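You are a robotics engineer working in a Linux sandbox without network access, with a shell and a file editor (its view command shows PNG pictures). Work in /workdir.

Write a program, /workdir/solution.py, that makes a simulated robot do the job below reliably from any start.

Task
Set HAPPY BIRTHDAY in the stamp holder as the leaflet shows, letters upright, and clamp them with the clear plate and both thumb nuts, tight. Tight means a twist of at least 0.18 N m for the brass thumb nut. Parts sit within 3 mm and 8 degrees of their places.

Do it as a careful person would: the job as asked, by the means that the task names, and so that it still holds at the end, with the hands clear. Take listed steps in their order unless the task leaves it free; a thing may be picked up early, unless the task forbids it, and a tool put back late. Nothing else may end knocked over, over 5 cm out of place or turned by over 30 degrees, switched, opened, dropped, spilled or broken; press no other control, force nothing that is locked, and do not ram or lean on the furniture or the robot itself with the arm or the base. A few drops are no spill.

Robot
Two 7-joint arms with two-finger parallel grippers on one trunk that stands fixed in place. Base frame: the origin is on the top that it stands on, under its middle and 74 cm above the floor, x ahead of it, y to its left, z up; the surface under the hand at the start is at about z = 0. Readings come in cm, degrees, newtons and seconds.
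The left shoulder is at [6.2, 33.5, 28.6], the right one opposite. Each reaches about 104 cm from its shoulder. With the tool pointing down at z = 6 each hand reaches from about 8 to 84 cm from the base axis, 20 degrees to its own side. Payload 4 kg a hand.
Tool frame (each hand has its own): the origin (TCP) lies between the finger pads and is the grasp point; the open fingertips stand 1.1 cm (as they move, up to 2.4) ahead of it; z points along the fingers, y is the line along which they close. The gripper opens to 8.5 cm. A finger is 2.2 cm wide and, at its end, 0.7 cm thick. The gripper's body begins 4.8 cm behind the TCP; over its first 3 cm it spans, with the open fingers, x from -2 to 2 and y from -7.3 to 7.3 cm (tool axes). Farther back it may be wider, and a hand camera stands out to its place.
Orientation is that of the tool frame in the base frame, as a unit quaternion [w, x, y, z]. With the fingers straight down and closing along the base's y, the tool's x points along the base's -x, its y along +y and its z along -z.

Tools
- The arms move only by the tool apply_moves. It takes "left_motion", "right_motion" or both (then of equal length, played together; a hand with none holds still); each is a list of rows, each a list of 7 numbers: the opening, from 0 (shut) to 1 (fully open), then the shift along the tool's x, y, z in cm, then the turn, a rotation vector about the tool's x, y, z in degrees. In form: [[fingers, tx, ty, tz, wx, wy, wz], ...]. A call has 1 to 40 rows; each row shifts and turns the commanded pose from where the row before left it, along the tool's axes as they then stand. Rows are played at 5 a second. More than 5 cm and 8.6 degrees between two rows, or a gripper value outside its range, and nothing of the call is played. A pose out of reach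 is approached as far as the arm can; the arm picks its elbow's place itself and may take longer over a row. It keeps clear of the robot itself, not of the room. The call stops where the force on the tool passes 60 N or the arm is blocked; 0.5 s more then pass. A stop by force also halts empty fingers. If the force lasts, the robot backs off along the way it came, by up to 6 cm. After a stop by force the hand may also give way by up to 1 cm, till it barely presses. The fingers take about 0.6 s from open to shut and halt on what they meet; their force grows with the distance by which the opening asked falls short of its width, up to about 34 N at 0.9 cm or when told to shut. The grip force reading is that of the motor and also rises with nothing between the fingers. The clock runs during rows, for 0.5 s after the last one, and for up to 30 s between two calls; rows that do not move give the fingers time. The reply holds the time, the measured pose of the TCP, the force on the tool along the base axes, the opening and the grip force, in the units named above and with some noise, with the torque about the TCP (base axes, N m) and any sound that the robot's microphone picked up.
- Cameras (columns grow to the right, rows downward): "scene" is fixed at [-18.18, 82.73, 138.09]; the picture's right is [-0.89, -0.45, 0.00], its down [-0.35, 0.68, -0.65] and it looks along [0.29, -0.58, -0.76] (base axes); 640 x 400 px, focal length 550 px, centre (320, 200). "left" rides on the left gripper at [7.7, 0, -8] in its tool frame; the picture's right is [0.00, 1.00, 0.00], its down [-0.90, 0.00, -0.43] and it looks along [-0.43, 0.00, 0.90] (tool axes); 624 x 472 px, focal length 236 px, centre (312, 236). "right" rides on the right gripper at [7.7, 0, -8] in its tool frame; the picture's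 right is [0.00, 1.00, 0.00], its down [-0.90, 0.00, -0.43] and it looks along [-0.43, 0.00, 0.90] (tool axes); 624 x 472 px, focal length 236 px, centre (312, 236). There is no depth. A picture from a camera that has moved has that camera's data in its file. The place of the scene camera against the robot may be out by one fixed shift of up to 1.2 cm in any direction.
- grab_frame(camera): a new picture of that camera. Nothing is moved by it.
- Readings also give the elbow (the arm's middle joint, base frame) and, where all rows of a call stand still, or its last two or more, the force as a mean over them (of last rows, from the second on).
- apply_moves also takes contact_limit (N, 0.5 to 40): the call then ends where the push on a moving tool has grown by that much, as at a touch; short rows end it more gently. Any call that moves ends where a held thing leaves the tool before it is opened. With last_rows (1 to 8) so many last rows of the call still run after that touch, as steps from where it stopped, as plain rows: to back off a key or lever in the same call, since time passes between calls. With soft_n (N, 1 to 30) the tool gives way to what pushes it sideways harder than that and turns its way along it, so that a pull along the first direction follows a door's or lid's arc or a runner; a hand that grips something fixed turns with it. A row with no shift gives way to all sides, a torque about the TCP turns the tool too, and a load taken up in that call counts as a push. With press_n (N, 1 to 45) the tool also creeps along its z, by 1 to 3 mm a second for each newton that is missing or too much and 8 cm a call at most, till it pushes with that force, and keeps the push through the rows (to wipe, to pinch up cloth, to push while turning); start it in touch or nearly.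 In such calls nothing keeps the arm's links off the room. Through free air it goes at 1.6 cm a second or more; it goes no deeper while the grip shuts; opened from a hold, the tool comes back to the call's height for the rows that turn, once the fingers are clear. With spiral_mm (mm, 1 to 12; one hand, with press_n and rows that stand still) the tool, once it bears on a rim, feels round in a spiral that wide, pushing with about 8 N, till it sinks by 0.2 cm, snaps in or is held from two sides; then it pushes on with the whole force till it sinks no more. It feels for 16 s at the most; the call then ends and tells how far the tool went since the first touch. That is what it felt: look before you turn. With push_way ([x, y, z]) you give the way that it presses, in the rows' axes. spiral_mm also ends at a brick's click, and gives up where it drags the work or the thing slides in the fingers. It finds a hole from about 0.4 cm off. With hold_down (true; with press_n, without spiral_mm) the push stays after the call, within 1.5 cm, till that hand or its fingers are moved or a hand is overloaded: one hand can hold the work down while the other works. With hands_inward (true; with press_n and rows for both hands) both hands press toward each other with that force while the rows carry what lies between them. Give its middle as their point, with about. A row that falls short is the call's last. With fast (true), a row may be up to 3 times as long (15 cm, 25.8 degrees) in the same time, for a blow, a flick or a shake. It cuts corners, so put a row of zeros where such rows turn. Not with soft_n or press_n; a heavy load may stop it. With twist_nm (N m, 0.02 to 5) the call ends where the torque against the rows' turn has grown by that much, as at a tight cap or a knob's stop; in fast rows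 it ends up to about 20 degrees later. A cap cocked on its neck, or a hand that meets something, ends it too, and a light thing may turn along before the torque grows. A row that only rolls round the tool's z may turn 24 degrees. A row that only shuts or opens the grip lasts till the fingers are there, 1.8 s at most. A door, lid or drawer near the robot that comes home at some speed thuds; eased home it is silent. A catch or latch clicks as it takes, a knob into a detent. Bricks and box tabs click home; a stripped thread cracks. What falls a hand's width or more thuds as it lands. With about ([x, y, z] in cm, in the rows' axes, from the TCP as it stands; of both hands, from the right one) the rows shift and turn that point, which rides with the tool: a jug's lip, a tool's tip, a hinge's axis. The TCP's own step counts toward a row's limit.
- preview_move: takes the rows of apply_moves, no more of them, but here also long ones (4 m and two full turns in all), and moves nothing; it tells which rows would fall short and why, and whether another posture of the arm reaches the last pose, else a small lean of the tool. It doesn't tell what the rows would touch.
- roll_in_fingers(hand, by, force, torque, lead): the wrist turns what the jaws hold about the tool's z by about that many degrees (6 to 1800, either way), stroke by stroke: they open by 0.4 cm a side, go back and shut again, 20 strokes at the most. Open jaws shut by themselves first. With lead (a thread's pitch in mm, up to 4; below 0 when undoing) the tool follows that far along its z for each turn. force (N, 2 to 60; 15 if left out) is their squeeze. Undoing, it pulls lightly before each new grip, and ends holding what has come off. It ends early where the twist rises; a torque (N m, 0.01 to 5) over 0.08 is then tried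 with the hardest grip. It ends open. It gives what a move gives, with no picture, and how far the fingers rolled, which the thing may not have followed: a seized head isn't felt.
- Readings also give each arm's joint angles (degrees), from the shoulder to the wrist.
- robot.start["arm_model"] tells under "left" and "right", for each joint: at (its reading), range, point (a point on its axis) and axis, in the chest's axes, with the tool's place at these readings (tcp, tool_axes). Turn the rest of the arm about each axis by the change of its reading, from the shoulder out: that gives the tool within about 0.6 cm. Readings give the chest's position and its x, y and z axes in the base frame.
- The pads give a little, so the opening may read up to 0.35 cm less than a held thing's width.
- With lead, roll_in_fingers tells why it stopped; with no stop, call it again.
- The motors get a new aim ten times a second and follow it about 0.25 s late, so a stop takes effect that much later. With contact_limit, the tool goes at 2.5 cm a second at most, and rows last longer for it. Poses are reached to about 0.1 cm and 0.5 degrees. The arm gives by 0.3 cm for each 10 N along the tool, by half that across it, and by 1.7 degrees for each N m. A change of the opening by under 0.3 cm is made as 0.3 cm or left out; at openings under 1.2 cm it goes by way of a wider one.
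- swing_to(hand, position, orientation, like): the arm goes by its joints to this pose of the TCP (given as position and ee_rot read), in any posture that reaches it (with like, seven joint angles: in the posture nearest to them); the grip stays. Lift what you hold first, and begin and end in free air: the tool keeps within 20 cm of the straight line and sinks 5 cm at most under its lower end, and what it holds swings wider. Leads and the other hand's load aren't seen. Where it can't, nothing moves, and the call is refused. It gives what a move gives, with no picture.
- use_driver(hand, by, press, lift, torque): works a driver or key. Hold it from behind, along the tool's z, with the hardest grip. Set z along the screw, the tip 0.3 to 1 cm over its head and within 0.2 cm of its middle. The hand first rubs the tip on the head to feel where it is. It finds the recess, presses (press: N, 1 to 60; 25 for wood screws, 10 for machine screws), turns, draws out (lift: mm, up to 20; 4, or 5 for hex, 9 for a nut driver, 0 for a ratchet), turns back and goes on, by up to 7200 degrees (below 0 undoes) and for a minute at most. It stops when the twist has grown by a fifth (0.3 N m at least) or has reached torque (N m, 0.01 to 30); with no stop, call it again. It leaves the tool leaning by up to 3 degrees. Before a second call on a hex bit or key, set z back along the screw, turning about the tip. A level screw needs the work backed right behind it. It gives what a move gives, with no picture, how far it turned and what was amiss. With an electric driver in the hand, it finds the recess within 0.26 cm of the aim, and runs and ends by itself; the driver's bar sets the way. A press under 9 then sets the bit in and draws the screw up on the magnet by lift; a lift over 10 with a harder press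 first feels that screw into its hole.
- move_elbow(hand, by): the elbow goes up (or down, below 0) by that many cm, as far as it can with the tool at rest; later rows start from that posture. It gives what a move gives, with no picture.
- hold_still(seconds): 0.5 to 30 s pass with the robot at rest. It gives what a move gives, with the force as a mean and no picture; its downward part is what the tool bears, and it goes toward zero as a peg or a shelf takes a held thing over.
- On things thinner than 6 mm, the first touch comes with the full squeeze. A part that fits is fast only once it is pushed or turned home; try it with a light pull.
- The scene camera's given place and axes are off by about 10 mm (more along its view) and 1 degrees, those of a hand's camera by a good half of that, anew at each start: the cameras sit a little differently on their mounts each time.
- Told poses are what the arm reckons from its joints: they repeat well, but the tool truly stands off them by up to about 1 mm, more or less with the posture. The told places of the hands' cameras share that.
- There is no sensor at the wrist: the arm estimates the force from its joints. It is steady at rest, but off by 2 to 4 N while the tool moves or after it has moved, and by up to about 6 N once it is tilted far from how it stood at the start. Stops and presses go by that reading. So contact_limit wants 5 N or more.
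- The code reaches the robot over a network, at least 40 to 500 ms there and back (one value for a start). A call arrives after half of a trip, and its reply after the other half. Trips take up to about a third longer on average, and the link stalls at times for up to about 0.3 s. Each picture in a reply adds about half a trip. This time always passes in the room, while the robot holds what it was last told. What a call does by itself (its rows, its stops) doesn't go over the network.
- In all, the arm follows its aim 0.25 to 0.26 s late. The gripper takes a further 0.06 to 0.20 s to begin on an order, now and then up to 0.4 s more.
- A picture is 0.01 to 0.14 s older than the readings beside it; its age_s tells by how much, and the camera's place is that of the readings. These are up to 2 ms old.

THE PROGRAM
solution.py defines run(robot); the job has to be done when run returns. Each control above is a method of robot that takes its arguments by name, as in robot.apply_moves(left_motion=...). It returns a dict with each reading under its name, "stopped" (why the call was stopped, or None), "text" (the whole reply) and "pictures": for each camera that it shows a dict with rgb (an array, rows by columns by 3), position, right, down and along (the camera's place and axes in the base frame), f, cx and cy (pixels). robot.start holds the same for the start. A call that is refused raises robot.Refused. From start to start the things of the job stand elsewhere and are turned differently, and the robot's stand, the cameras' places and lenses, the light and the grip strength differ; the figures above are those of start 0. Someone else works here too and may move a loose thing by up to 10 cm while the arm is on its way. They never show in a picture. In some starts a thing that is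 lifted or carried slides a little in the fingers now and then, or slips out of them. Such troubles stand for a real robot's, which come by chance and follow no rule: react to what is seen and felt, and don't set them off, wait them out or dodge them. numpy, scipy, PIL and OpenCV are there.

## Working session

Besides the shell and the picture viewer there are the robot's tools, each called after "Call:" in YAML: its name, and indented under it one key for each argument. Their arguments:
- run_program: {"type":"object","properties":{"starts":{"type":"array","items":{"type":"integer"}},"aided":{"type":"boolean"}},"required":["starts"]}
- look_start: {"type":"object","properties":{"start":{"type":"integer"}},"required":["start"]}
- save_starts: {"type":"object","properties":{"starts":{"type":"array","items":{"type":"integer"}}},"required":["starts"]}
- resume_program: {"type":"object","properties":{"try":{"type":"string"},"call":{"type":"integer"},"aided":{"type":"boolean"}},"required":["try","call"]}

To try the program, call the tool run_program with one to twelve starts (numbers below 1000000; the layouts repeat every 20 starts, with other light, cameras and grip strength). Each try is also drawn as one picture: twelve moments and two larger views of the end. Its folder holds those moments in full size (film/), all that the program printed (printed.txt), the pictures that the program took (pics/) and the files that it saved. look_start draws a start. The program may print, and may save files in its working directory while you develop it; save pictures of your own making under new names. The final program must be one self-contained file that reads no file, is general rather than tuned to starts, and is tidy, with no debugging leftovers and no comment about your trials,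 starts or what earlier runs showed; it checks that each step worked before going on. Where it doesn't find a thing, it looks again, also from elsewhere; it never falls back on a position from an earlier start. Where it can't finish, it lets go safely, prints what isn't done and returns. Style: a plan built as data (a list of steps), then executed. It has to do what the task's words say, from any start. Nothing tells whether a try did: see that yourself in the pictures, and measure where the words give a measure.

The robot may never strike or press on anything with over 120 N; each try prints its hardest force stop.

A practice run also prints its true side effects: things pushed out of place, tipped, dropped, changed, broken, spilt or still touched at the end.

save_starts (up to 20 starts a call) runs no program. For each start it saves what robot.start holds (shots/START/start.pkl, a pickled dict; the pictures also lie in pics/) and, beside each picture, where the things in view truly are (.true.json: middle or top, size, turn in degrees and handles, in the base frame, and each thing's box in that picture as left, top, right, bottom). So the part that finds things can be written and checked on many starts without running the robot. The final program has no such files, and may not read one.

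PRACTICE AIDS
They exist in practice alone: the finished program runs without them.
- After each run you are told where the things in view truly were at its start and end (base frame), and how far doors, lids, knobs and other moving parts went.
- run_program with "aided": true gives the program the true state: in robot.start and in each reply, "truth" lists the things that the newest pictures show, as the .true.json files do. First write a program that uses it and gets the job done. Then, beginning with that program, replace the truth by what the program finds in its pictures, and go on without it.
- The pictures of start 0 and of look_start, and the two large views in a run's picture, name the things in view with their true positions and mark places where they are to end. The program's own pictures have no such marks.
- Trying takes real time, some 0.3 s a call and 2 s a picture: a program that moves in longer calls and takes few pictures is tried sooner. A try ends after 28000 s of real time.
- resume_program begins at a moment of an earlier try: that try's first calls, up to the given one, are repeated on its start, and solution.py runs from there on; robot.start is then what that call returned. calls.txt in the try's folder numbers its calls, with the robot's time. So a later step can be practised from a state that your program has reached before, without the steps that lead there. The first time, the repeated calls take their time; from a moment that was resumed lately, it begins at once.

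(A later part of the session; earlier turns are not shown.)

```bash
cd /workdir && cat src/a_geom.py src/b_view.py src/c_holder.py
```

```text
"""Set HAPPY BIRTHDAY in the stamp holder and clamp it with the clear plate and both thumb nuts.

Lengths are in cm and angles in degrees. Places are in the base frame unless said otherwise.
The holder's own frame has x toward the tops of the letters and y toward the start of the lines.
"""
import functools
import itertools
from dataclasses import dataclass, field, replace

import cv2
import numpy as np
from scipy.ndimage import map_coordinates
from scipy.optimize import minimize
from scipy.spatial.transform import Rotation

# ---------------------------------------------------------------- the parts

LINES = (("HAPPY", 1.9), ("BIRTHDAY", -1.9))       # text and its x in the holder
TEXT = {letter for text, _ in LINES for letter in text}
SLOT_PITCH, SLOT_WIDTH, SLOT_DEPTH = 2.0, 1.6, 1.55
HOLDER_SIZE = (7.2, 22.4, 1.7)
HOLDER_TOP = 3.2
STUD_Y, STUD_HEIGHT, STUD_RADIUS = 9.8, 4.4, 0.4
BOARD_HEIGHT = 1.5
PEG_SIZE, RUBBER_SIZE = (1.5, 1.5, 4.0), (1.0, 1.0, 0.44)
PLATE_SIZE = (5.8, 22.4, 0.45)
PLATE_HOLE = 0.5
HANDLE_SIZE = (1.8, 10.0, 2.85)
NUT_RADIUS, NUT_BORE, NUT_HEIGHT = 1.39, 0.39, 1.7
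NUT_SLIP = 0.78                                    # how far a nut slides over a stud before the thread takes
THREAD_LEAD = 0.125
NUT_TURNS = (STUD_HEIGHT - NUT_SLIP - (PEG_SIZE[2] - SLOT_DEPTH + PLATE_SIZE[2])) / THREAD_LEAD
SNUG, TIGHT = 0.08, 0.3                            # N m, the latter with a margin over the 0.18 asked for
NUT, PLATE, FALLEN = "nut", "plate", "fallen peg"
LEAFLET_FOOT, LEAFLET_LEAN = 24.0, 26.0            # the leaflet leans back from behind the board

# Wooden fittings of the board as (centre, size) in the holder's frame, z = 0 at the holder's top.
FITTINGS = (
    [((x, s * 23.9, -0.9), (3.0, 17.0, 1.6)) for x in (0.5, 7.5) for s in (1, -1)]
    + [((s * 4.2, 0.0, -1.25), (1.0, 5.0, 0.9)) for s in (1, -1)]
    + [((0.0, s * 11.8, -1.25), (5.0, 1.0, 0.9)) for s in (1, -1)]
    + [((11.5, s * 6.9, -1.3), (5.0, 1.2, 0.8)) for s in (1, -1)])
BOARD = ((6.0, 0.0, -2.45), (32.0, 80.0, 1.5))
BOARD_RIM = ([((6.0 + s * 15.7, 0.0, -2.45), (0.8, 80.0, 1.5)) for s in (1, -1)]
             + [((6.0, s * 39.7, -2.45), (32.0, 0.8, 1.5)) for s in (1, -1)])
RACK_SLOTS = np.array([(x, s * y) for x in (0.5, 7.5) for y in (17.0, 21.6, 26.2, 30.8) for s in (1, -1)])
RACK_FLOOR, PLATE_REST = 0.2, 1.25                 # a rack's slots and the resting plate's top, over the board
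WORK_WIDTH, ELBOW_WIDTH = 60.5, 51.0               # how far hands and elbows may go from the holder: a wall is near

# ---------------------------------------------------------------- the robot

HANDS = ("left", "right")
SIDE, OTHER = {"left": 1, "right": -1}, {"left": "right", "right": "left"}
FULL_GAP = 8.5
UPPER_ARM, FOREARM, WRIST_TO_TCP = 42.1, 31.4, 30.95
CAMERA_PLACE = np.array([7.7, 0.0, -8.0])
CAMERA_AXES = np.array([[0, 1, 0], [-0.9029, 0, -0.4299], [-0.4299, 0, 0.9029]]).T
UP = np.array([0.0, 0.0, 1.0])


class Trouble(Exception):
    """A step did not work out; the hand is safe and the step may be tried again."""


# ---------------------------------------------------------------- geometry

def unit(v):
    return v / np.maximum(np.linalg.norm(v, axis=-1, keepdims=True), 1e-9)


def square_to(v, line):
    """The part of v that is square to a line."""
    return v - unit(line) * (v @ unit(line))


def wrap(angle):
    return (angle + 180.0) % 360.0 - 180.0


def azimuth(v):
    return float(np.degrees(np.arctan2(v[1], v[0])))


def angle_between(a, b):
    return float(np.degrees(np.arccos(np.clip(unit(a) @ unit(b), -1, 1))))


def turn(axis, angle):
    return Rotation.from_euler(axis, angle, degrees=True).as_matrix()


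def spin(vector):
    return cv2.Rodrigues(np.radians(np.asarray(vector, float)))[0]


@dataclass(frozen=True, eq=False)
class Frame:
    """A rigid pose: origin p and axes R."""
    p: np.ndarray
    R: np.ndarray = field(default_factory=lambda: np.eye(3))

    def __matmul__(self, other):
        return Frame(self.out(other.p), self.R @ other.R)

    def out(self, points):
        return np.asarray(points, float) @ self.R.T + self.p

    def into(self, points):
        return (np.asarray(points, float) - self.p) @ self.R

    def inverse(self):
        return Frame(-self.R.T @ self.p, self.R.T)

    def shifted(self, shift):
        return Frame(self.p + shift, self.R)

    def nudged(self, x):
        """The frame moved by x[:3] and turned by x[3:6], both in its own axes."""
        return Frame(self.out(x[:3]), self.R @ spin(x[3:6]))

    @property
    def yaw(self):
        return azimuth(self.R[:, 0])

    @property
    def tilt(self):
        return angle_between(self.R[:, 2], UP)


def level(p, yaw=0.0):
    return Frame(np.array(p, float), turn("z", yaw))


CAMERA_MOUNT = Frame(CAMERA_PLACE, Rotation.from_matrix(CAMERA_AXES).as_matrix())
FINGERS_DOWN = np.diag([1.0, -1.0, -1.0])
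CORNERS = np.array(list(itertools.product((-1, 1), repeat=3)), float)


@dataclass(frozen=True, eq=False)
class Box:
    frame: Frame
    half: np.ndarray

    @staticmethod
    def at(frame, centre, size):
        return Box(Frame(frame.out(centre), frame.R), np.array(size, float) / 2)

    def corners(self, grow=0.0):
        return self.frame.out(CORNERS * (self.half + grow))

    def top(self):
        return self.corners()[:, 2].max()

    def distance(self, points):
        """Distance from the box to each point, negative inside."""
        d = np.abs(self.frame.into(points)) - self.half
        return np.linalg.norm(np.maximum(d, 0), axis=-1) + np.minimum(d.max(-1), 0)

    def hides(self, eye, points, grow=0.0):
        """Whether the box stands between the eye and each point."""
        start = self.frame.into(eye)
        step = self.frame.into(points) - start
        step = np.where(np.abs(step) < 1e-9, 1e-9, step)
        a, b = (-self.half - grow - start) / step, (self.half + grow - start) / step
        enter, leave = np.minimum(a, b).max(-1), np.maximum(a, b).min(-1)
        return (enter < leave) & (enter < 0.99) & (leave > 0)

    def skin(self, spacing):
        """Points all over the surface."""
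        axes = [np.linspace(-h, h, int(np.ceil(2 * h / spacing)) + 1) for h in self.half]
        grid = np.stack(np.meshgrid(*axes), -1).reshape(-1, 3)
        return self.frame.out(grid[(np.abs(grid) >= self.half - 1e-6).any(1)])


@dataclass(frozen=True, eq=False)
class Aim:
    """A tool pose. yaw is where the camera stands out to, counted on through whole turns;
    lean tips the hand toward the camera's side; roll tips the line along which the fingers close."""
    p: np.ndarray
    yaw: float
    lean: float = 0.0
    roll: float = 0.0

    @staticmethod
    def of(frame, near_yaw):
        yaw, roll, lean = Rotation.from_matrix(frame.R @ FINGERS_DOWN).as_euler("ZXY", degrees=True)
        return Aim(frame.p, near_yaw + wrap(yaw - near_yaw), lean, roll)

    @property
    def frame(self):
        R = Rotation.from_euler("ZXY", [self.yaw, self.roll, self.lean], degrees=True).as_matrix()
        return Frame(np.array(self.p, float), R @ FINGERS_DOWN)

    def toward(self, other, share):
        return Aim(*(a + (b - a) * share for a, b in zip(
            (np.asarray(self.p, float), self.yaw, self.lean, self.roll),
            (np.asarray(other.p, float), other.yaw, other.lean, other.roll))))

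    def differs(self, other, shift, angle):
        turned = np.abs([self.yaw - other.yaw, self.lean - other.lean, self.roll - other.roll]).max()
        return np.linalg.norm(self.p - other.p) > shift or turned > angle

    def shifted(self, shift):
        return replace(self, p=np.asarray(self.p, float) + shift)

    def raised(self, height):
        return self.shifted(height * UP)

    def at_height(self, z):
        return self.raised(z - self.p[2])


def fingertip(gap):
    """How far the fingertips stand ahead of the TCP: they swing forward as they shut."""
    return 1.1 + np.sqrt(5.75 ** 2 - (3.7 - (8.54 - gap) / 2) ** 2) - 4.4


def finger_boxes(gap):
    """The pads, the links behind them and the palm, in the tool frame."""
    tip, inner = fingertip(gap), gap / 2
    knuckle, heel = (inner + 0.75, tip - 4.45), (inner + 2.55, tip - 5.1)
    bars = [((inner + 0.38, tip), (inner + 0.38, tip - 3.8), 2.2, 0.76),
            ((inner + 0.55, tip - 1.0), (inner + 0.9, tip - 4.6), 2.2, 0.8),
            ((inner + 0.3, tip - 4.4), (inner + 2.8, tip - 5.3), 2.7, 1.2),
            ((knuckle[0], knuckle[1] + 0.5), (1.32, -7.75), 3.9, 1.1),
            (heel, (5.4 + gap / 10, -6.4 - gap / 3.7), 2.0, 1.3),
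            ((0.0, -7.0), (4.0, -7.0), 4.0, 3.8),
            ((2.0, -7.2), (5.2 + gap / 10, -7.4 - gap / 5), 3.6, 2.6)]
    boxes = []
    for (start, end, width, thickness), s in itertools.product(bars, (1, -1)):
        a, b = (np.array([0, s * y, z]) for y, z in (start, end))
        R = np.column_stack([[1, 0, 0], np.cross(unit(b - a), [1, 0, 0]), unit(b - a)])
        boxes.append(Box(Frame((a + b) / 2, R), np.array([width, thickness, np.linalg.norm(b - a)]) / 2))
    return boxes


@functools.lru_cache(maxsize=None)
def hand_points(gap):
    """Points on the whole hand in the tool frame, and the room that each wants around it."""
    origin = Frame(np.zeros(3))
    bulk = [Box.at(origin, (0, 0, -11.0), (7.6, 8.4, 6.4)),       # palm
            Box.at(origin, (0, 0, -24.0), (9.0, 9.0, 20.0)),      # wrist
            Box.at(origin, (7.3, 0, -10.0), (7.0, 5.0, 6.4)),     # camera
            Box.at(origin, (5.5, 0, -17.5), (7.0, 9.4, 6.0))]     # hood on the wrist
    fingers = finger_boxes(gap)
    groups = ([(box.skin(0.4), 0.0) for box in fingers[:4]] + [(box.skin(0.8), 0.2) for box in fingers[4:]]
              + [(box.skin(1.4), 0.5) for box in bulk])
    return (np.concatenate([points for points, _ in groups]),
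            np.concatenate([np.full(len(points), room) for points, room in groups]))


# ---------------------------------------------------------------- pictures

class View:
    """One picture of a hand camera, with the tool pose at which it was taken."""

    def __init__(self, hand, picture, gap, mount=CAMERA_MOUNT):
        self.hand, self.gap, self.mount = hand, gap, mount
        self.rgb = cv2.GaussianBlur(picture["rgb"].astype(np.float32), (0, 0), 0.5)
        self.grey = picture["rgb"].mean(2).astype(np.float32)
        self.focal = picture["f"]
        self.centre = np.array([picture["cx"], picture["cy"]]) - 0.5
        axes = np.column_stack([picture["right"], picture["down"], picture["along"]])
        told = Frame(np.array(picture["position"], float), Rotation.from_matrix(axes).as_matrix())
        self.tool = told @ CAMERA_MOUNT.inverse()

    @property
    def eye(self):
        return self.tool @ self.mount

    def project(self, points, eye=None):
        q = (eye or self.eye).into(points)
        return q[..., :2] / np.maximum(q[..., 2:], 0.3) * self.focal + self.centre

    def rays(self, pixels):
        flat = (np.asarray(pixels, float) - self.centre) / self.focal
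        return unit(np.concatenate([flat, np.ones(flat.shape[:-1] + (1,))], -1) @ self.eye.R.T)

    def hit(self, pixels, z):
        rays, eye = self.rays(pixels), self.eye.p
        return eye + rays * (z - eye[2]) / np.minimum(rays[..., 2:], -1e-3)

    def fineness(self, point):
        """Pixels to a cm of a level face at the point."""
        eye, ray = self.eye, unit(point - self.eye.p)
        return self.focal / max(eye.into(point)[2], 1.0) * np.sqrt(max(-ray[2], 0) / max(ray @ eye.R[:, 2], 0.1))

    def cover(self, boxes, grow=0.0):
        """The pixels that the boxes cover."""
        mask, eye = np.zeros(self.rgb.shape[:2], np.uint8), self.eye
        for box in boxes:
            corners = box.corners(grow)
            if eye.into(corners)[:, 2].max() > 1.0:
                hull = cv2.convexHull(np.round(self.project(corners, eye) * 8).astype(np.int32))
                cv2.fillConvexPoly(mask, hull, 1, shift=3)
        return mask > 0

    def open_field(self):
        """The pixels that show the room and not the robot's own fingers."""
        if getattr(self, "_field", (None,))[0] is not self.mount:
            grow = 0.5 if self.mount is CAMERA_MOUNT else 0.06
            free = ~self.cover([Box(self.tool @ b.frame, b.half) for b in finger_boxes(self.gap)], grow)
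            free[:2], free[-2:], free[:, :2], free[:, -2:] = False, False, False, False
            self._field = (self.mount, free)
        return self._field[1]

    def sees(self, points, boxes=(), grow=0.0):
        eye = self.eye
        seen = lookup(self.open_field(), self.project(points, eye)) & (eye.into(points)[..., 2] > 2.0)
        for box in boxes:
            seen &= ~box.hides(eye.p, points, grow)
        return seen

    def patch(self, image, frame, half, scale):
        """The image laid flat onto a frame's x-y plane, x up and y to the left, and what of it is seen."""
        xs, ys = ((np.arange(int(round(2 * h * scale)))[::-1] + 0.5) / scale - h for h in half)
        grid = frame.out(np.stack([*np.meshgrid(xs, ys, indexing="ij"), np.zeros((len(xs), len(ys)))], -1))
        pixels = self.project(grid).astype(np.float32)
        flat = cv2.remap(image, pixels, None, cv2.INTER_LINEAR, borderMode=cv2.BORDER_REPLICATE)
        return flat, lookup(self.open_field(), pixels)


def lookup(image, pixels):
    """The values at the nearest pixels; the border stands in for what lies outside."""
    columns = np.clip(np.rint(pixels[..., 0]), 0, image.shape[1] - 1).astype(int)
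    rows = np.clip(np.rint(pixels[..., 1]), 0, image.shape[0] - 1).astype(int)
    return image[rows, columns]


def ratio(view, a, b):
    """How much stronger one colour channel is than another, whatever the brightness."""
    return np.log((view.rgb[..., a] + 10) / (view.rgb[..., b] + 10))


def peaks(score, least, size):
    return zip(*np.nonzero((score > least) & (score == cv2.dilate(score, np.ones((size, size))))))


def sample(image, pixels):
    return map_coordinates(image, [pixels[..., 1], pixels[..., 0]], order=1, mode="nearest")


@dataclass
class Outline:
    """Points on a thing's edges, with the edges' directions and the ways toward their inner side."""
    points: np.ndarray
    along: np.ndarray
    inward: np.ndarray

    def __add__(self, other):
        return Outline(*(np.concatenate([a, b]) for a, b in zip(vars(self).values(), vars(other).values())))

    def only(self, keep):
        return Outline(self.points[keep], self.along[keep], self.inward[keep])

    def placed(self, frame):
        return Outline(frame.out(self.points), self.along @ frame.R.T, self.inward @ frame.R.T)


def rectangle(centre, size, spacing, hollow=False):
    rows = []
    for axis, sign in itertools.product((0, 1), (1, -1)):
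        normal, along, reach = np.eye(3)[axis] * sign, np.eye(3)[1 - axis], size[1 - axis] / 2 - 0.25
        for t in np.linspace(-reach, reach, max(2, int(2 * reach / spacing) + 1)):
            rows.append((centre + normal * size[axis] / 2 + along * t, along, normal if hollow else -normal))
    return Outline(*(np.array(column) for column in zip(*rows)))


def circle(centre, radius, count, hollow=False):
    a = np.arange(count) * 2 * np.pi / count
    out = np.column_stack([np.cos(a), np.sin(a), 0 * a])
    return Outline(centre + radius * out, np.cross(UP, out), out if hollow else -out)


def find_edges(view, image, outline, reach, signed=True, eye=None):
    """Search across each outline point for the steepest step, which if signed rises inward.
    Gives the pixels found, the search directions and the steps' heights."""
    start = view.project(outline.points, eye)
    along = unit(view.project(outline.points + 0.01 * outline.along, eye) - start)
    across = np.column_stack([-along[:, 1], along[:, 0]])
    inward = view.project(outline.points + 0.01 * outline.inward, eye) - start
    across *= np.where((across * inward).sum(1) < 0, -1, 1)[:, None]
    offsets = np.arange(-reach - 1.0, reach + 1.01, 0.5)
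    line = start[:, None] + across[:, None] * offsets[:, None]
    strip = line[None] + np.array([-1, 0, 1])[:, None, None, None] * along[:, None]
    planes = [image] if image.ndim == 2 else [image[..., k] for k in range(image.shape[2])]
    profile = np.stack([sample(plane, strip).mean(0) for plane in planes])
    steps = profile[..., 2:] - profile[..., :-2]
    steps = steps[0] if signed else np.linalg.norm(steps, axis=0)
    best, index = steps[:, 1:-1].argmax(1) + 1, np.arange(len(start))
    before, peak, after = (steps[index, best + k] for k in (-1, 0, 1))
    shift = np.clip(0.5 * (before - after) / np.minimum(before - 2 * peak + after, -1e-6), -1, 1)
    peak = np.where((peak >= before) & (peak >= after), peak, 0.0)
    return start + across * (offsets[best + 1] + 0.5 * shift)[:, None], across, peak


def solve(residuals, x, spread, softness, rounds=4):
    """Robust least squares; spread tells how far each unknown is expected to lie from zero."""
    x, spread = np.array(x, float), np.asarray(spread, float)
    for _ in range(rounds):
        r = residuals(x)
        J = np.column_stack([(residuals(x + step) - r) / 1e-4 for step in np.eye(len(x)) * 1e-4])
        weight = 1 / (1 + (r / softness) ** 2) / 0.5 ** 2
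        x -= np.linalg.solve(J.T @ (J * weight[:, None]) + np.diag(spread ** -2),
                             J.T @ (weight * r) + x / spread ** 2)
    return x


def fit_edges(parts, place, spread, reaches, floor=3.0):
    """Fit outlines to pictures. parts holds (view, image, outline, signed); place(x, k) gives the
    thing's frame and the camera's frame for part k. Edges may seem a little fatter or thinner
    than they are, which is fitted as well. Gives x and, for each part, the share of points on an edge."""
    x, shares = np.zeros(len(spread) + 1), np.zeros(len(parts))
    used = [(k, *part) for k, part in enumerate(parts) if len(part[2].points)]
    for reach in reaches if used else ():
        found = []
        for k, view, image, outline, signed in used:
            frame, eye = place(x[:-1], k)
            pixels, across, height = find_edges(view, image, outline.placed(frame), reach, signed, eye)
            keep = height > floor
            found.append((k, view, outline.points[keep], pixels[keep], across[keep]))

        def residuals(y):
            gaps = []
            for k, view, points, pixels, across in found:
                frame, eye = place(y[:-1], k)
                gaps.append(((view.project(frame.out(points), eye) - pixels) * across).sum(1) - y[-1])
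            return gaps

        x = solve(lambda y: np.concatenate(residuals(y)), x, [*spread, 0.3], max(0.5, reach / 4), rounds=3)
        for (k, _, _, outline, _), gaps in zip(used, residuals(x)):
            shares[k] = np.sum(np.abs(gaps) < 0.8) / len(outline.points)
    return x[:-1], shares


# ---------------------------------------------------------------- the holder and the cameras' mounts

@dataclass(frozen=True)
class Slot:
    letter: str
    x: float
    y: float


SLOTS = [Slot(letter, x, ((len(text) - 1) / 2 - k) * SLOT_PITCH)
         for text, x in LINES for k, letter in enumerate(text)]


def holder_outline():
    outline = rectangle(np.zeros(3), HOLDER_SIZE, 0.5)
    for slot in SLOTS:
        outline += rectangle(np.array([slot.x, slot.y, 0.0]), (SLOT_WIDTH, SLOT_WIDTH), 0.5, hollow=True)
    return outline


def spot_holder(view, around, half, yaws):
    """Match the pattern of the empty slots in a picture. Gives the holder's frame and the match."""
    scale, reach = 6, 13.0

    def contrast(image):
        return cv2.GaussianBlur(image, (0, 0), 0.2 * scale) - cv2.GaussianBlur(image, (0, 0), 1.2 * scale)

    flat, seen = view.patch(np.log(view.rgb[..., 2] + 20), level(around), np.add(half, reach), scale)
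    flat = contrast(flat) * cv2.erode(seen.astype(np.float32), np.ones((7, 7)))
    ticks = reach - (np.arange(int(2 * reach * scale)) + 0.5) / scale
    grid = np.stack(np.meshgrid(ticks, ticks, indexing="ij"), -1)
    best = (-1.0, None)
    for yaw in yaws:
        q = grid @ turn("z", yaw)[:2, :2]
        pattern = (np.abs(q) < np.array(HOLDER_SIZE[:2]) / 2).all(-1).astype(np.float32) * 0.7
        for slot in SLOTS:
            pattern[(np.abs(q - (slot.x, slot.y)) < SLOT_WIDTH / 2).all(-1)] = -0.3
        _, score, _, (column, row) = cv2.minMaxLoc(cv2.matchTemplate(flat, contrast(pattern), cv2.TM_CCORR_NORMED))
        if score > best[0]:
            best = (score, level(np.add(around, (half[0] - row / scale, half[1] - column / scale, 0)), yaw))
    return best[1], best[0]


def calibrate(views, holder):
    """Find how a camera truly sits on its hand, and the holder, from pictures taken all round it."""
    marks = np.array([(x, y, 0.0) for x in (-2, 2) for y in (-6, 0, 6)])
    sightings = []
    for view in views:
        frame, score = spot_holder(view, holder.p, (3, 3), holder.yaw + np.arange(-4, 4.1, 1.0))
        if score > 0.3:
            sightings.append((view, view.project(frame.out(marks))))
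    if len(sightings) < 4:
        raise Trouble("the holder is not seen from enough sides")
    nominal = level((*holder.p[:2], HOLDER_TOP), holder.yaw)

    def unpack(x):
        return CAMERA_MOUNT.nudged(x[:6]), nominal.nudged(np.r_[x[6:9], 0, 0, x[9]])

    def residuals(x):
        mount, frame = unpack(x)
        return np.concatenate([(v.project(frame.out(marks), v.tool @ mount) - pixels).ravel() / 3
                               for v, pixels in sightings])

    spread = np.array([0.6, 0.6, 1.0] + [1.0] * 3 + [3, 3, 0.3, 5])
    rough = solve(residuals, np.zeros(10), spread, 1.0, rounds=8)
    mount, frame = unpack(rough)
    outline, parts = holder_outline(), []
    for view, _ in sightings:
        view.mount = mount
        parts.append((view, view.rgb[..., 2], outline.only(view.sees(frame.out(outline.points))), True))

    def place(x, k):
        mount, frame = unpack(rough + x[:10])
        return frame, parts[k][0].tool.nudged(x[10 + 6 * k:16 + 6 * k]) @ mount

    x, shares = fit_edges(parts, place, [*spread, *([0.015] * 3 + [0.03] * 3) * len(parts)], (4, 3, 2, 1.5, 1.5))
    if shares.mean() < 0.5:
        raise Trouble("the holder's edges do not fit the pictures")
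    return unpack(rough + x[:10])


def refit_holder(view, holder, others):
    """The holder as one near picture shows it, which takes up the arm's small errors there; or None."""
    outline = holder_outline()
    points = holder.out(outline.points)
    keep = view.sees(points, others, 0.08) & (np.linalg.norm(points - view.eye.p, axis=1) < 26)

    def place(x, _):
        return holder.nudged(np.r_[x[:3], 0, 0, x[3]]), view.eye

    x, shares = fit_edges([(view, view.rgb[..., 2], outline.only(keep), True)], place,
                          (0.2, 0.2, 0.02, 0.5), (3, 2, 1.5))
    return place(x, 0)[0] if keep.sum() > 25 and shares[0] > 0.5 else None
```

```bash
cd /workdir && cat src/d1_labels.py src/d2_parts.py src/d3_fallen.py src/d4_bench.py
```

```text
# ---------------------------------------------------------------- the pegs' labels

# The letters' strokes in mm from the label's middle, as (right, up); E, K and N are spare pegs.
STROKE_WIDTH, LETTER_HEIGHT = 2.1, 11.2
STEM, RIGHT_STEM = [(-1.7, -5.6), (-1.7, 5.6)], [(1.7, -5.6), (1.7, 5.6)]
GLYPHS = {
    "A": [[(-1.95, -5.6), (-0.85, 5.6), (0.85, 5.6), (1.95, -5.6)], [(-1.6, -2.9), (1.6, -2.9)]],
    "B": [STEM, [(-1.7, 4.9), (0.9, 4.7), (1.5, 3.8), (1.5, 1.9), (0.7, 0.6), (-1.7, 0.5)],
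          [(0.7, 0.6), (1.7, -0.9), (1.7, -3.5), (0.9, -4.7), (-1.7, -4.8)]],
    "D": [STEM, [(-1.7, 4.9), (0.9, 4.7), (1.6, 3.5), (1.6, -3.6), (0.9, -4.7), (-1.7, -4.9)]],
    "E": [[(1.2, 4.6), (-1.2, 4.6), (-1.2, -4.6), (1.3, -4.6)], [(-1.2, -5.6), (-1.2, 5.6)], [(-1.2, 0.1), (1.1, 0.1)]],
    "H": [STEM, RIGHT_STEM, [(-1.7, 0.4), (1.7, 0.4)]],
    "I": [[(0.0, -5.6), (0.0, 5.6)]],
    "K": [STEM, [(1.7, 5.6), (0.3, 0.3), (1.9, -5.6)]],
    "N": [STEM, RIGHT_STEM, [(-1.7, 5.6), (1.7, -5.6)]],
    "P": [STEM, [(-1.7, 4.9), (0.7, 4.7), (1.5, 3.4), (1.5, 1.0), (0.9, -0.1), (-1.7, -0.2)]],
    "R": [STEM, [(-1.7, 4.7), (0.9, 4.7), (1.5, 3.8), (1.5, 1.6), (0.6, 0.5), (-1.7, 0.6)],
          [(0.6, 0.5), (1.5, -0.9), (1.5, -5.6)]],
    "T": [[(0.0, -5.6), (0.0, 5.6)], [(-1.5, 4.6), (1.5, 4.6)]],
    "Y": [[(-1.8, 5.6), (0.0, -1.6), (1.8, 5.6)], [(0.0, -1.6), (0.0, -5.6)]]}
LETTERS = "".join(GLYPHS)
LABEL_STEP, LABEL_MISFIT, SHADED_MISFIT = 0.05, 0.32, 0.62
LABEL_GRID = np.stack(np.meshgrid(np.arange(13, -14, -1), np.arange(11, -12, -1), [0], indexing="ij"),
                      -1)[:, :, 0] * LABEL_STEP


def draw_glyph(letter, blur):
    """The ink of a letter on the label's grid."""
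    ink = np.zeros((200, 200), np.uint8)
    for stroke in GLYPHS[letter]:
        points = np.round((99.5 + np.multiply(stroke, (10, -10))) * 16).astype(np.int32)
        cv2.polylines(ink, [points], False, 255, round(STROKE_WIDTH * 10) - 1, cv2.LINE_AA, shift=4)
    ink[np.abs(np.arange(200) - 99.5) > LETTER_HEIGHT * 5] = 0
    return sample(cv2.GaussianBlur(ink / 255.0, (0, 0), blur * 100), 99.5 - LABEL_GRID[..., 1::-1] * 100)


@functools.lru_cache(maxsize=None)
def label_models(blur):
    """For each letter, the ways in which a picture of its label may vary: ink, paper and shading,
    sharpness, and small shifts and turns. Gives these and their least squares inverses."""
    x, y = LABEL_GRID[..., 0], LABEL_GRID[..., 1]
    models = []
    for letter in LETTERS:
        ink = draw_glyph(letter, blur)
        dx, dy = np.gradient(ink, -LABEL_STEP)
        models.append([-ink, np.ones_like(x), dx, dy, x * dy - y * dx, x, y, ink - draw_glyph(letter, blur * 1.4)])
    models = np.array(models).reshape(len(LETTERS), 8, -1).transpose(0, 2, 1)
    return models, np.linalg.pinv(models)


def read_label(view, frame):
    """Fit every letter, either way up, to a label that lies about at the frame.
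    Gives the best letter, its frame and how ill it fits."""
    blur = np.clip(0.62 * view.eye.into(frame.p)[2] / view.focal, 0.02, 0.1)
    models, inverses = label_models(round(float(blur), 2))
    grid = (LABEL_GRID[..., 0] + 1j * LABEL_GRID[..., 1]).ravel()
    centre = np.zeros((2, len(LETTERS), 1), complex)
    top = centre + np.array([1, -1])[:, None, None]
    for _ in range(7):
        flat = centre + top * grid
        values = sample(view.grey, view.project(frame.out(np.stack([flat.real, flat.imag, 0 * flat.real], -1))))
        fit = inverses @ values[..., None]
        ink = np.maximum(fit[:, :, 0], 1.0)
        centre += top * (np.clip(fit[:, :, 2] / ink, -0.1, 0.1) + 1j * np.clip(fit[:, :, 3] / ink, -0.1, 0.1))
        top = top * np.exp(1j * np.clip(fit[:, :, 4] / ink, -0.15, 0.15))
    limits = np.array([9, 9, 0, 0, 0, 0.15, 0.15, 2.0])[:, None] * ink[..., None]
    fit = np.clip(fit, -limits, limits)
    misfit = (values - (models @ fit)[..., 0]).std(-1) / np.maximum(values.std(-1), 1.0)
    misfit[(ink[..., 0] < 0.45 * fit[:, :, 1, 0]) | (np.abs(centre[..., 0]) > 0.5)] = 1.0
    best = np.unravel_index(misfit.argmin(), misfit.shape)
    centre, top = centre[best][0], top[best][0]
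    return LETTERS[best[1]], frame @ level([centre.real, centre.imag, 0], np.degrees(np.angle(top))), misfit[best]


def stands_out(view, frame):
    """Whether a square of a label's size is paler there than what lies around it."""
    along = np.linspace(-0.4, 0.4, 5)
    sides = [[(s * far, t, 0) if axis else (t, s * far, 0) for t in along]
             for far, axis in ((0.52, 0), (0.97, 0), (0.97, 1)) for s in (1, -1)]
    blue = sample(view.rgb[..., 2], view.project(frame.out(sides))).mean(1)
    return blue[2:].min() < 0.62 * blue[:2].min() and blue[2:].mean() < 0.85 * blue[:2].min()


def spot_labels(view, bench):
    """The letters and frames of the labels of all standing pegs."""
    scale, half = 8, (21.0, 21.0)
    plane = level([*view.eye.p[:2], bench.board + PEG_SIZE[2]])
    flat, seen = view.patch(view.rgb.mean(2), plane, half, scale)
    ticks = (5 - np.arange(11)) / scale
    grid = np.stack(np.meshgrid(ticks, ticks, indexing="ij"), -1)
    yaws, scores = np.arange(0, 180, 15.0), []
    for yaw in yaws:
        along, across = np.abs(grid @ turn("z", yaw)[:2, :2]).transpose(2, 0, 1)
        bar = np.clip((0.6 - along) * 6, 0, 1) * np.clip((0.33 - across) * 4, 0, 1)
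        paper = (np.maximum(along, across) < 0.7) * (1 - bar)
        light, dark = (cv2.filter2D(flat, -1, (k / k.sum()).astype(np.float32)) for k in (paper, bar))
        margin = (np.maximum(along, across) < 0.66) & (across > 0.45)
        margins = cv2.erode(flat, margin.astype(np.uint8), borderType=cv2.BORDER_REPLICATE)
        scores.append((np.minimum(light, 1.25 * margins) - dark) / (light + 15))
    best = np.max(scores, 0) * cv2.erode(seen.astype(np.float32), np.ones((9, 9)))
    found = []
    for row, column in peaks(best, 0.17, 9):
        p = plane.out([half[0] - (row + 0.5) / scale, half[1] - (column + 0.5) / scale, 0])
        frame = level(view.hit(view.project(p), bench.floor(p) + PEG_SIZE[2]),
                      yaws[np.argmax([score[row, column] for score in scores])])
        if unit(view.eye.p - frame.p)[2] > 0.62 and view.fineness(frame.p) > 8 and stands_out(view, frame):
            letter, frame, misfit = read_label(view, frame)
            if misfit < LABEL_MISFIT:
                found.append((letter, frame))
    return found


# ---------------------------------------------------------------- the nuts and the plate

def fit_nut(view, frame, freedom, reaches=(3, 2, 1.5), bore=True):
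    """Fit a nut's top, letting it shift by about so much along each of the frame's axes."""
    outlines = [circle(np.zeros(3), NUT_RADIUS, 36)] + bore * [circle(np.zeros(3), NUT_BORE, 14, hollow=True)]
    parts = [(view, view.rgb, outline.only(view.sees(frame.out(outline.points))), False) for outline in outlines]
    x, shares = fit_edges(parts, lambda x, _: (frame.nudged(np.r_[x, 0, 0, 0]), view.eye), freedom, reaches, 5.0)
    return frame.nudged(np.r_[x, 0, 0, 0]), shares.mean()


def spot_nuts(view, bench):
    """The names and frames of all nuts that lie flat."""
    scale, half = 6, (21.0, 21.0)
    plane = level([*view.eye.p[:2], bench.board + NUT_HEIGHT])
    yellow, seen = view.patch(ratio(view, 1, 2), plane, half, scale)
    red, _ = view.patch(np.log(view.rgb[..., 0] + 10), plane, half, scale)
    radius = np.hypot(*np.mgrid[-14:15, -14:15]) / scale
    bore, ring, around = (((radius >= a) & (radius < b)).astype(np.float32)
                          for a, b in ((0, 0.25), (0.6, 1.1), (2.0, 2.35)))

    def mean(image, zone):
        return cv2.filter2D(image, -1, zone / zone.sum())

    score = np.minimum(mean(yellow, ring) - mean(yellow, around), mean(red, ring) - mean(red, bore))
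    score *= cv2.erode(seen.astype(np.float32), (radius < 1.1).astype(np.uint8))
    found = []
    for row, column in peaks(score, 0.25, 13):
        p = plane.out([half[0] - (row + 0.5) / scale, half[1] - (column + 0.5) / scale, 0])
        frame = level(view.hit(view.project(p), bench.floor(p, slots=False) + NUT_HEIGHT))
        if unit(view.eye.p - frame.p)[2] > 0.62:
            frame, share = fit_nut(view, frame, (0.3, 0.3, 0.001))
            if share > 0.72:
                found.append((NUT, frame))
    return found


def plate_boxes(plate):
    """The clear plate and its handle; the plate's frame lies in the middle of its top."""
    return [Box.at(plate, (0, 0, -PLATE_SIZE[2] / 2), PLATE_SIZE), Box.at(plate, (0, 0, HANDLE_SIZE[2] / 2), HANDLE_SIZE)]


def fit_plate(view, plate, freedom, reaches, others=()):
    """Fit the plate's edges and holes, letting it shift and turn by about so much in its own axes."""
    holes = [circle(np.array([0, s * STUD_Y, 0.0]), PLATE_HOLE, 24, hollow=True) for s in (1, -1)]
    parts = []
    for outline in (rectangle(np.zeros(3), PLATE_SIZE, 0.4), holes[0] + holes[1]):
        seen = view.sees(plate.out(outline.points), [plate_boxes(plate)[1], *others], 0.25)
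        parts.append((view, view.rgb[..., 2], outline.only(seen & (seen.sum() > 15)), True))
    x, shares = fit_edges(parts, lambda x, _: (plate.nudged(x), view.eye), freedom, reaches, 1.5)
    return plate.nudged(x), shares.min()


def spot_plate(view, heights, others):
    """Find the plate, whose top lies at about one of the heights, by its brown handle. Gives its frame or None."""
    scale, reach, half = 4, 6.5, (16.0, 16.0)
    plane = level([*view.eye.p[:2], heights[0] + HANDLE_SIZE[2] / 2])
    flat, seen = view.patch(ratio(view, 0, 1), plane, half, scale)
    flat = np.clip(flat - np.median(flat[seen]), 0, 0.6) * seen
    ticks = reach - np.arange(int(2 * reach * scale) + 1) / scale
    grid = np.stack(np.meshgrid(ticks, ticks, indexing="ij"), -1)
    best = (0.0, None, None)
    for yaw in np.arange(-90, 90, 3.0):
        beyond = (np.abs(grid @ turn("z", yaw)[:2, :2]) - (1.1, 5.3)).max(-1)
        inside, around = beyond < 0, (beyond > 0.5) & (beyond < 1.3)
        score = cv2.filter2D(flat, -1, (inside / inside.sum() - around / around.sum()).astype(np.float32),
                             borderType=cv2.BORDER_CONSTANT)
        _, top, _, cell = cv2.minMaxLoc(score)
        if top > best[0]:
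            best = (top, cell, yaw)
    if best[0] < 0.15:
        return None
    _, (column, row), yaw = best
    handle = view.project(plane.out([half[0] - (row + 0.5) / scale, half[1] - (column + 0.5) / scale, 0]))
    flat, askew = (0.5, 0.5, 0.001, 0.001, 0.001, 3), (0.5, 0.5, 0.5, 3, 5, 3)
    for freedom, z, along in itertools.product((flat, askew), heights, (0, 0.6, -0.6, 1.2, -1.2)):
        guess = level([*view.hit(handle, z + HANDLE_SIZE[2] / 2)[:2], z], yaw) @ level([0, along, 0])
        plate, share = fit_plate(view, guess, freedom, (7, 4, 3, 2, 1.5), others)
        if share > (0.75 if freedom is flat else 0.85):
            return plate
    return None


# ---------------------------------------------------------------- pegs that have fallen over

def peg_parts(frame):
    """A peg's wooden body and its rubber letter; the frame lies in the middle of the label."""
    length = PEG_SIZE[2] - RUBBER_SIZE[2]
    return (Box.at(frame, (0, 0, -length / 2), (*PEG_SIZE[:2], length)),
            Box.at(frame, (0, 0, -length - RUBBER_SIZE[2] / 2), RUBBER_SIZE))


def lying(middle, heading, rise=0.0, roll=0.0):
    """The frame of a peg whose label points along the heading and rises by so many degrees."""
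    R = Rotation.from_euler("ZYZ", [heading, 90 - rise, roll], degrees=True).as_matrix()
    return Frame(middle + R[:, 2] * PEG_SIZE[2] / 2, R)


def middle_of(peg):
    return peg.out([0, 0, -PEG_SIZE[2] / 2])


def stray_colours(view, bench):
    """Two images, from -1 to 1: where wood and where red rubber shows that no known thing accounts for."""
    mat = bench.holder.out([(x, y, BOARD_HEIGHT - HOLDER_TOP) for x in range(-9, 22, 2) for y in range(-39, 40, 2)])
    known = bench.coloured()
    mat = view.project(mat[view.sees(mat, known)])
    free = view.open_field() & ~view.cover(known, 0.18) & (len(mat) > 8)
    warm, red = (image - (np.percentile(lookup(image, mat), 40) if len(mat) else 0)
                 for image in (ratio(view, 0, 2), ratio(view, 0, 1)))
    red = np.clip((red - 0.35 * warm - 0.2) / 0.1, 0, 1)
    return np.clip((warm - 0.31) / 0.1, -1, 1 - 1.5 * red) * free, red * free


def spot_fallen(views, bench):
    """The places where several pictures agree on a stray piece of wood."""
    rays = []
    for k, view in enumerate(views):
        wood = cv2.morphologyEx((stray_colours(view, bench)[0] > 0.3).astype(np.uint8), cv2.MORPH_OPEN, np.ones((5, 5)))
        _, _, stats, centres = cv2.connectedComponentsWithStats(wood)
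        for area, centre in zip(stats[1:, cv2.CC_STAT_AREA], centres[1:]):
            p = view.hit(centre, 2.0)
            if view.fineness(p) > 5 and 1.5 < area / view.fineness(p) ** 2 < 18:
                rays.append((k, (view.eye.p, view.rays(centre))))
    places = []
    for (k, a), (m, b) in itertools.combinations(rays, 2):
        p, miss = meet([a, b], 2.0)
        if k != m and angle_between(a[1], b[1]) > 10 and miss < 0.5 and -0.5 < p[2] < 5.0 and bench.within_reach(p):
            places.append(p)
    found = []
    while places:
        near = np.linalg.norm(np.array(places)[:, None] - places, axis=2) < 1.5
        group = near[near.sum(1).argmax()]
        found.append(np.median(np.array(places)[group], 0))
        places = [p for p in places if np.linalg.norm(p - found[-1]) > 2.5]
    return found


class Shadow:
    """The stray colours of one picture around a place, against which a peg's outline is tried."""

    def __init__(self, view, bench, place):
        self.view, self.eye = view, view.eye
        scale = view.focal / max(self.eye.into(place)[2], 5.0)
        self.size = int(9 * scale)
        self.corner = np.round(view.project(place) - self.size / 2)
        hidden = view.cover([box for box in bench.slabs() if box.hides(self.eye.p, place - 0.5 * UP)])
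        cut = np.float32([[1, 0, -self.corner[0]], [0, 1, -self.corner[1]]])
        self.wood, self.red = (cv2.warpAffine((image * ~hidden / scale ** 2).astype(np.float32), cut, (self.size,) * 2)
                               for image in stray_colours(view, bench))

    def fill(self, points):
        mask = np.zeros((self.size,) * 2, np.uint8)
        pixels = np.round((self.view.project(points, self.eye) - self.corner) * 8).astype(np.int32)
        return cv2.fillConvexPoly(mask, cv2.convexHull(pixels), 255, cv2.LINE_AA, 3).astype(np.float32) / 255

    def masks(self, peg):
        body, rubber = (box.corners(-0.06) for box in peg_parts(peg))
        wood, red = self.fill(body), self.fill(rubber)
        if peg.into(self.eye.p)[2] > 0:
            return wood - self.fill(body[1::2]), red * (1 - wood)
        return wood * (1 - red), red

    def score(self, peg):
        wood, red = self.masks(peg)
        return np.vdot(wood, self.wood) + 2 * np.vdot(red, self.red)

    def agreement(self, peg):
        """How much of the outline is wood, from -1 to 1, and over how many square cm that is seen."""
        wood = self.masks(peg)[0]
        area = np.vdot(wood, np.abs(self.wood))
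        return np.vdot(wood, self.wood) / max(area, 1e-3), area


def fit_fallen(views, bench, place):
    """The frame of the peg that lies or leans at about the place, or None."""
    shadows = [Shadow(view, bench, place) for view in views if view.sees(place[None])[0]]
    if len(shadows) < 2:
        return None

    def pose(x):
        return lying(x[:3], *(20 * x[3:]))

    def misfit(x):
        return 0.05 * x[5] ** 2 - np.mean([shadow.score(pose(x)) for shadow in shadows])

    def polish(x, free):
        steps = np.eye(6)[free]
        y = minimize(lambda y: misfit(x + y @ steps), np.zeros(len(free)), method="Nelder-Mead", options=dict(
            initial_simplex=0.4 * np.eye(len(free) + 1)[:, 1:], xatol=0.02, fatol=0.003, maxfev=350)).x
        return x + y @ steps

    starts = [np.r_[place - 0.3 * UP, heading / 20, rise / 20, 0] for heading in range(0, 180, 15)
              for rise in (-35, 0, 35)]
    x = polish(min(starts, key=misfit), [0, 1, 2, 3, 4])
    other_end = np.r_[x[:3] + pose(x).R[:, 2] * RUBBER_SIZE[2], x[3] + 9, -x[4], 0]
    x = min((polish(start, [0, 1, 2, 3, 4, 5]) for start in (x, other_end)), key=misfit)
    flat = np.r_[x[:2], bench.floor(x[:3], slots=False) + PEG_SIZE[0] / 2, x[3], 0, 0]
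    if abs(x[2] - flat[2]) < 0.45 and abs(20 * x[4]) < 12:
        x = polish(flat, [0, 1, 3])
    checks = [shadow.agreement(pose(x)) for shadow in shadows]
    clear = [share for share, area in checks if area > 2.0]
    return pose(x) if len(clear) >= 2 and min(clear) > 0.55 else None


# ---------------------------------------------------------------- what stands where

def meet(rays, z):
    """The point nearest to some rays, drawn weakly toward the height z, and how far it misses them."""
    across = [np.eye(3) - np.outer(way, way) for _, way in rays]
    p = np.linalg.solve(sum(across) + np.diag([0, 0, 0.002]),
                        sum(a @ eye for a, (eye, _) in zip(across, rays)) + 0.002 * z * UP)
    return p, max(np.linalg.norm(a @ (p - eye)) for a, (eye, _) in zip(across, rays))


def ray_at(ray, z):
    eye, way = ray
    return eye + way * (z - eye[2]) / way[2]


@dataclass(eq=False)
class Thing:
    """A loose thing. Its frame lies in the middle of its top; a peg's x points to the letter's top."""
    name: str
    frame: Frame
    rays: list = field(default_factory=list)
    fineness: float = 0.0

    @property
    def size(self):
        return {NUT: (2 * NUT_RADIUS, 2 * NUT_RADIUS, NUT_HEIGHT), PLATE: PLATE_SIZE}.get(self.name, PEG_SIZE)

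    @property
    def boxes(self):
        if self.name == PLATE:
            return plate_boxes(self.frame)
        return [Box.at(self.frame, (0, 0, -self.size[2] / 2), self.size)]


class Bench:
    """The board with its fittings, the things that lie loose and those that have been put in place."""

    def __init__(self, holder):
        self.holder = holder
        self.loose, self.placed = [], {}

    @property
    def board(self):
        return self.holder.p[2] - HOLDER_SIZE[2]

    @property
    def things(self):
        return self.loose + list(self.placed.values())

    def named(self, name):
        return [thing for thing in self.loose if thing.name == name]

    def forget(self, things):
        self.loose = [thing for thing in self.loose if thing not in things]
        self.placed = {place: thing for place, thing in self.placed.items() if thing not in things}

    def fixed(self, parts):
        return [Box.at(self.holder, centre, size) for centre, size in parts]

    def slabs(self):
        return self.fixed([BOARD, ((0, 0, -HOLDER_SIZE[2] / 2), HOLDER_SIZE)])

    def standing(self, without=None):
        """All that rises from the board."""
        studs = [((0, s * STUD_Y, STUD_HEIGHT / 2), (2 * STUD_RADIUS, 2 * STUD_RADIUS, STUD_HEIGHT)) for s in (1, -1)]
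        things = [box for thing in self.things if thing is not without for box in thing.boxes]
        return self.slabs()[1:] + self.fixed(studs + FITTINGS) + things

    def coloured(self):
        """All that is known to be of wood or brass."""
        return self.fixed(FITTINGS + BOARD_RIM) + [thing.boxes[-1] for thing in self.things if thing.name != FALLEN]

    def obstacles(self, without=None):
        """All that a hand could meet. The leaflet is taken to stand no nearer than a thing that leans on it."""
        foot = LEAFLET_FOOT
        if without is not None:
            corners = self.holder.into(without.boxes[0].corners())
            foot = max(foot, np.max(corners[:, 0] - (corners[:, 2] + HOLDER_TOP) * np.tan(np.radians(LEAFLET_LEAN))))
        leaflet = self.holder @ Frame(np.array([foot, 0, -HOLDER_TOP]), turn("y", LEAFLET_LEAN))
        bounds = [((0, s * (WORK_WIDTH + 20), 0), (200, 40, 200)) for s in (1, -1)]
        return [Box.at(leaflet, (10, 0, 14), (20, 200, 33)), self.slabs()[0], *self.standing(without),
                *self.fixed([((0, 0, -HOLDER_TOP - 10), (200, 200, 20)), *bounds])]

    def within_reach(self, p):
        x, y, z = self.holder.into(p)
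        return -20 < x < LEAFLET_FOOT + 2 + (z + HOLDER_TOP) / 2 and abs(y) < WORK_WIDTH

    def on_holder(self, thing):
        return (np.abs(self.holder.into(thing.boxes[0].frame.p)[:2]) < np.array(HOLDER_SIZE[:2]) / 2 + 0.5).all()

    def floor(self, p, slots=True):
        """The height at which a thing rests at that place."""
        q = self.holder.into(p)[:2]
        if slots and np.abs(RACK_SLOTS - q).max(1).min() < 0.7:
            return self.board + RACK_FLOOR
        if (np.abs(q) < np.array(HOLDER_SIZE[:2]) / 2).all():
            return self.holder.p[2] - SLOT_DEPTH * (slots and any(np.abs(q - (s.x, s.y)).max() < 0.5 for s in SLOTS))
        return self.board - BOARD_HEIGHT * (np.abs(q - BOARD[0][:2]) > np.array(BOARD[1][:2]) / 2).any()

    def free_spots(self, without):
        """Places on the board with room around them, the roomiest first, well apart."""
        grid = self.holder.out([(x, y, -HOLDER_SIZE[2]) for x in range(-7, 20) for y in range(-36, 37, 2)])
        room = np.min([box.distance(grid + 0.8 * UP) for box in self.standing(without)], 0)
        spots = []
        for k in np.argsort(-room):
            if room[k] > 2.4 and all(np.linalg.norm(grid[k] - p) > 5 for p, _ in spots):
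                spots.append((grid[k], room[k]))
        return spots

    def notice(self, view, carried=()):
        """Bring the standing pegs and the nuts up to date with a picture. Gives those that it shows.
        carried holds the boxes of what is in the hand."""
        found = [(name, frame) for name, frame in spot_labels(view, self) + spot_nuts(view, self)
                 if self.within_reach(frame.p) and not any(box.hides(view.eye.p, frame.p, 0.4) for box in carried)]
        shown = [thing for thing in (self.merge(view, name, frame) for name, frame in found) if thing]
        for thing in self.loose:
            top = thing.frame.out(CORNERS[::2] * (0.6 * thing.size[0], 0.6 * thing.size[1], 0))
            if (thing not in shown and thing.name not in (PLATE, FALLEN) and view.fineness(thing.frame.p) > 10
                    and unit(view.eye.p - thing.frame.p)[2] > 0.72
                    and view.sees(top, [*self.standing(thing), *carried], 0.2).all()):
                self.forget([thing])
        return shown

    def merge(self, view, name, frame):
        """Add a sighting to the thing that it shows, which may be a new one or may have been moved."""
        seen = Thing(name, frame, [(view.eye.p, unit(frame.p - view.eye.p))], view.fineness(frame.p))
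        ray, height = seen.rays[0], seen.size[2]

        def miss(thing):
            return np.linalg.norm(ray_at(ray, thing.frame.p[2]) - thing.frame.p)

        if any(miss(thing) < 1.0 or (name == thing.name == NUT and miss(thing) < 6) for thing in self.placed.values()):
            return None
        thing = min((t for t in self.loose if t.size == seen.size and t.name != FALLEN
                     and miss(t) < (2.5 if t.name == name else 1.0)), key=miss, default=seen)
        if name == "I" and frame.R[:, 0] @ thing.frame.R[:, 0] < 0:
            frame = frame @ level((0, 0, 0), 180)
        rays = thing.rays + [ray]
        p, gap = meet(rays, frame.p[2])
        if gap > 0.3 or abs(p[2] - self.floor(p) - height) > 0.7 or not thing.rays:
            rays, p, thing.fineness = [ray], frame.p, 0.0
        top = self.floor(p, slots=name != NUT) + height
        if seen.fineness > 0.85 * thing.fineness or abs(top - thing.frame.p[2]) > 0.5:
            thing.name, thing.fineness, thing.frame = name, seen.fineness, Frame(ray_at(ray, top), frame.R)
        thing.rays = rays[-4:]
        if thing is seen:
            self.loose.append(thing)
        return thing

    def notice_plate(self, view):
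        others = [box for thing in self.things for box in thing.boxes]
        frame = spot_plate(view, (self.board + PLATE_REST, self.board + PLATE_SIZE[2]), others)
        if frame is not None:
            self.loose.append(Thing(PLATE, frame))

    def notice_fallen(self, views):
        """Look for fallen pegs in pictures that were taken one after the other."""
        for place in spot_fallen(views, self):
            nearest = sorted((view for view in views if view.sees(place[None])[0]),
                             key=lambda view: np.linalg.norm(view.eye.p - place))
            frame = fit_fallen(nearest[:4], self, place)
            if frame is not None:
                self.forget([peg for peg in self.named(FALLEN)
                             if np.linalg.norm(middle_of(peg.frame) - middle_of(frame)) < 1.5])
                self.loose.append(Thing(FALLEN, frame))


def refit_held(view, way):
    """How a thing sits in the fingers, which fix all but its shift between the pads and its swing."""
    frame, name = view.tool @ way.held, way.thing.name
    if name == NUT:
        fitted, share = fit_nut(view, frame, (0.12, 0.12, 0.15), (6, 3, 2, 1.5))
        return view.tool.inverse() @ fitted if share > 0.6 else way.held
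    if name == PLATE:
        fitted, share = fit_plate(view, frame, (0.05, 0.3, 0.03, 0.3, 0.01, 0.3), (5, 3, 2, 1.5))
        return view.tool.inverse() @ fitted if share > 0.6 else way.held
    readings = [read_label(view, frame.shifted(slide * frame.R[:, 2])) for slide in np.arange(-1.0, 2.6, 0.35)]
    letter, label, misfit = min(readings, key=lambda reading: reading[2])
    if letter != name or misfit > SHADED_MISFIT:
        return way.held
    top, _ = meet([(view.eye.p, unit(label.p - view.eye.p)), (frame.p, frame.R[:, 2])], frame.p[2])
    return way.held @ Frame(frame.into(top) * UP)
```

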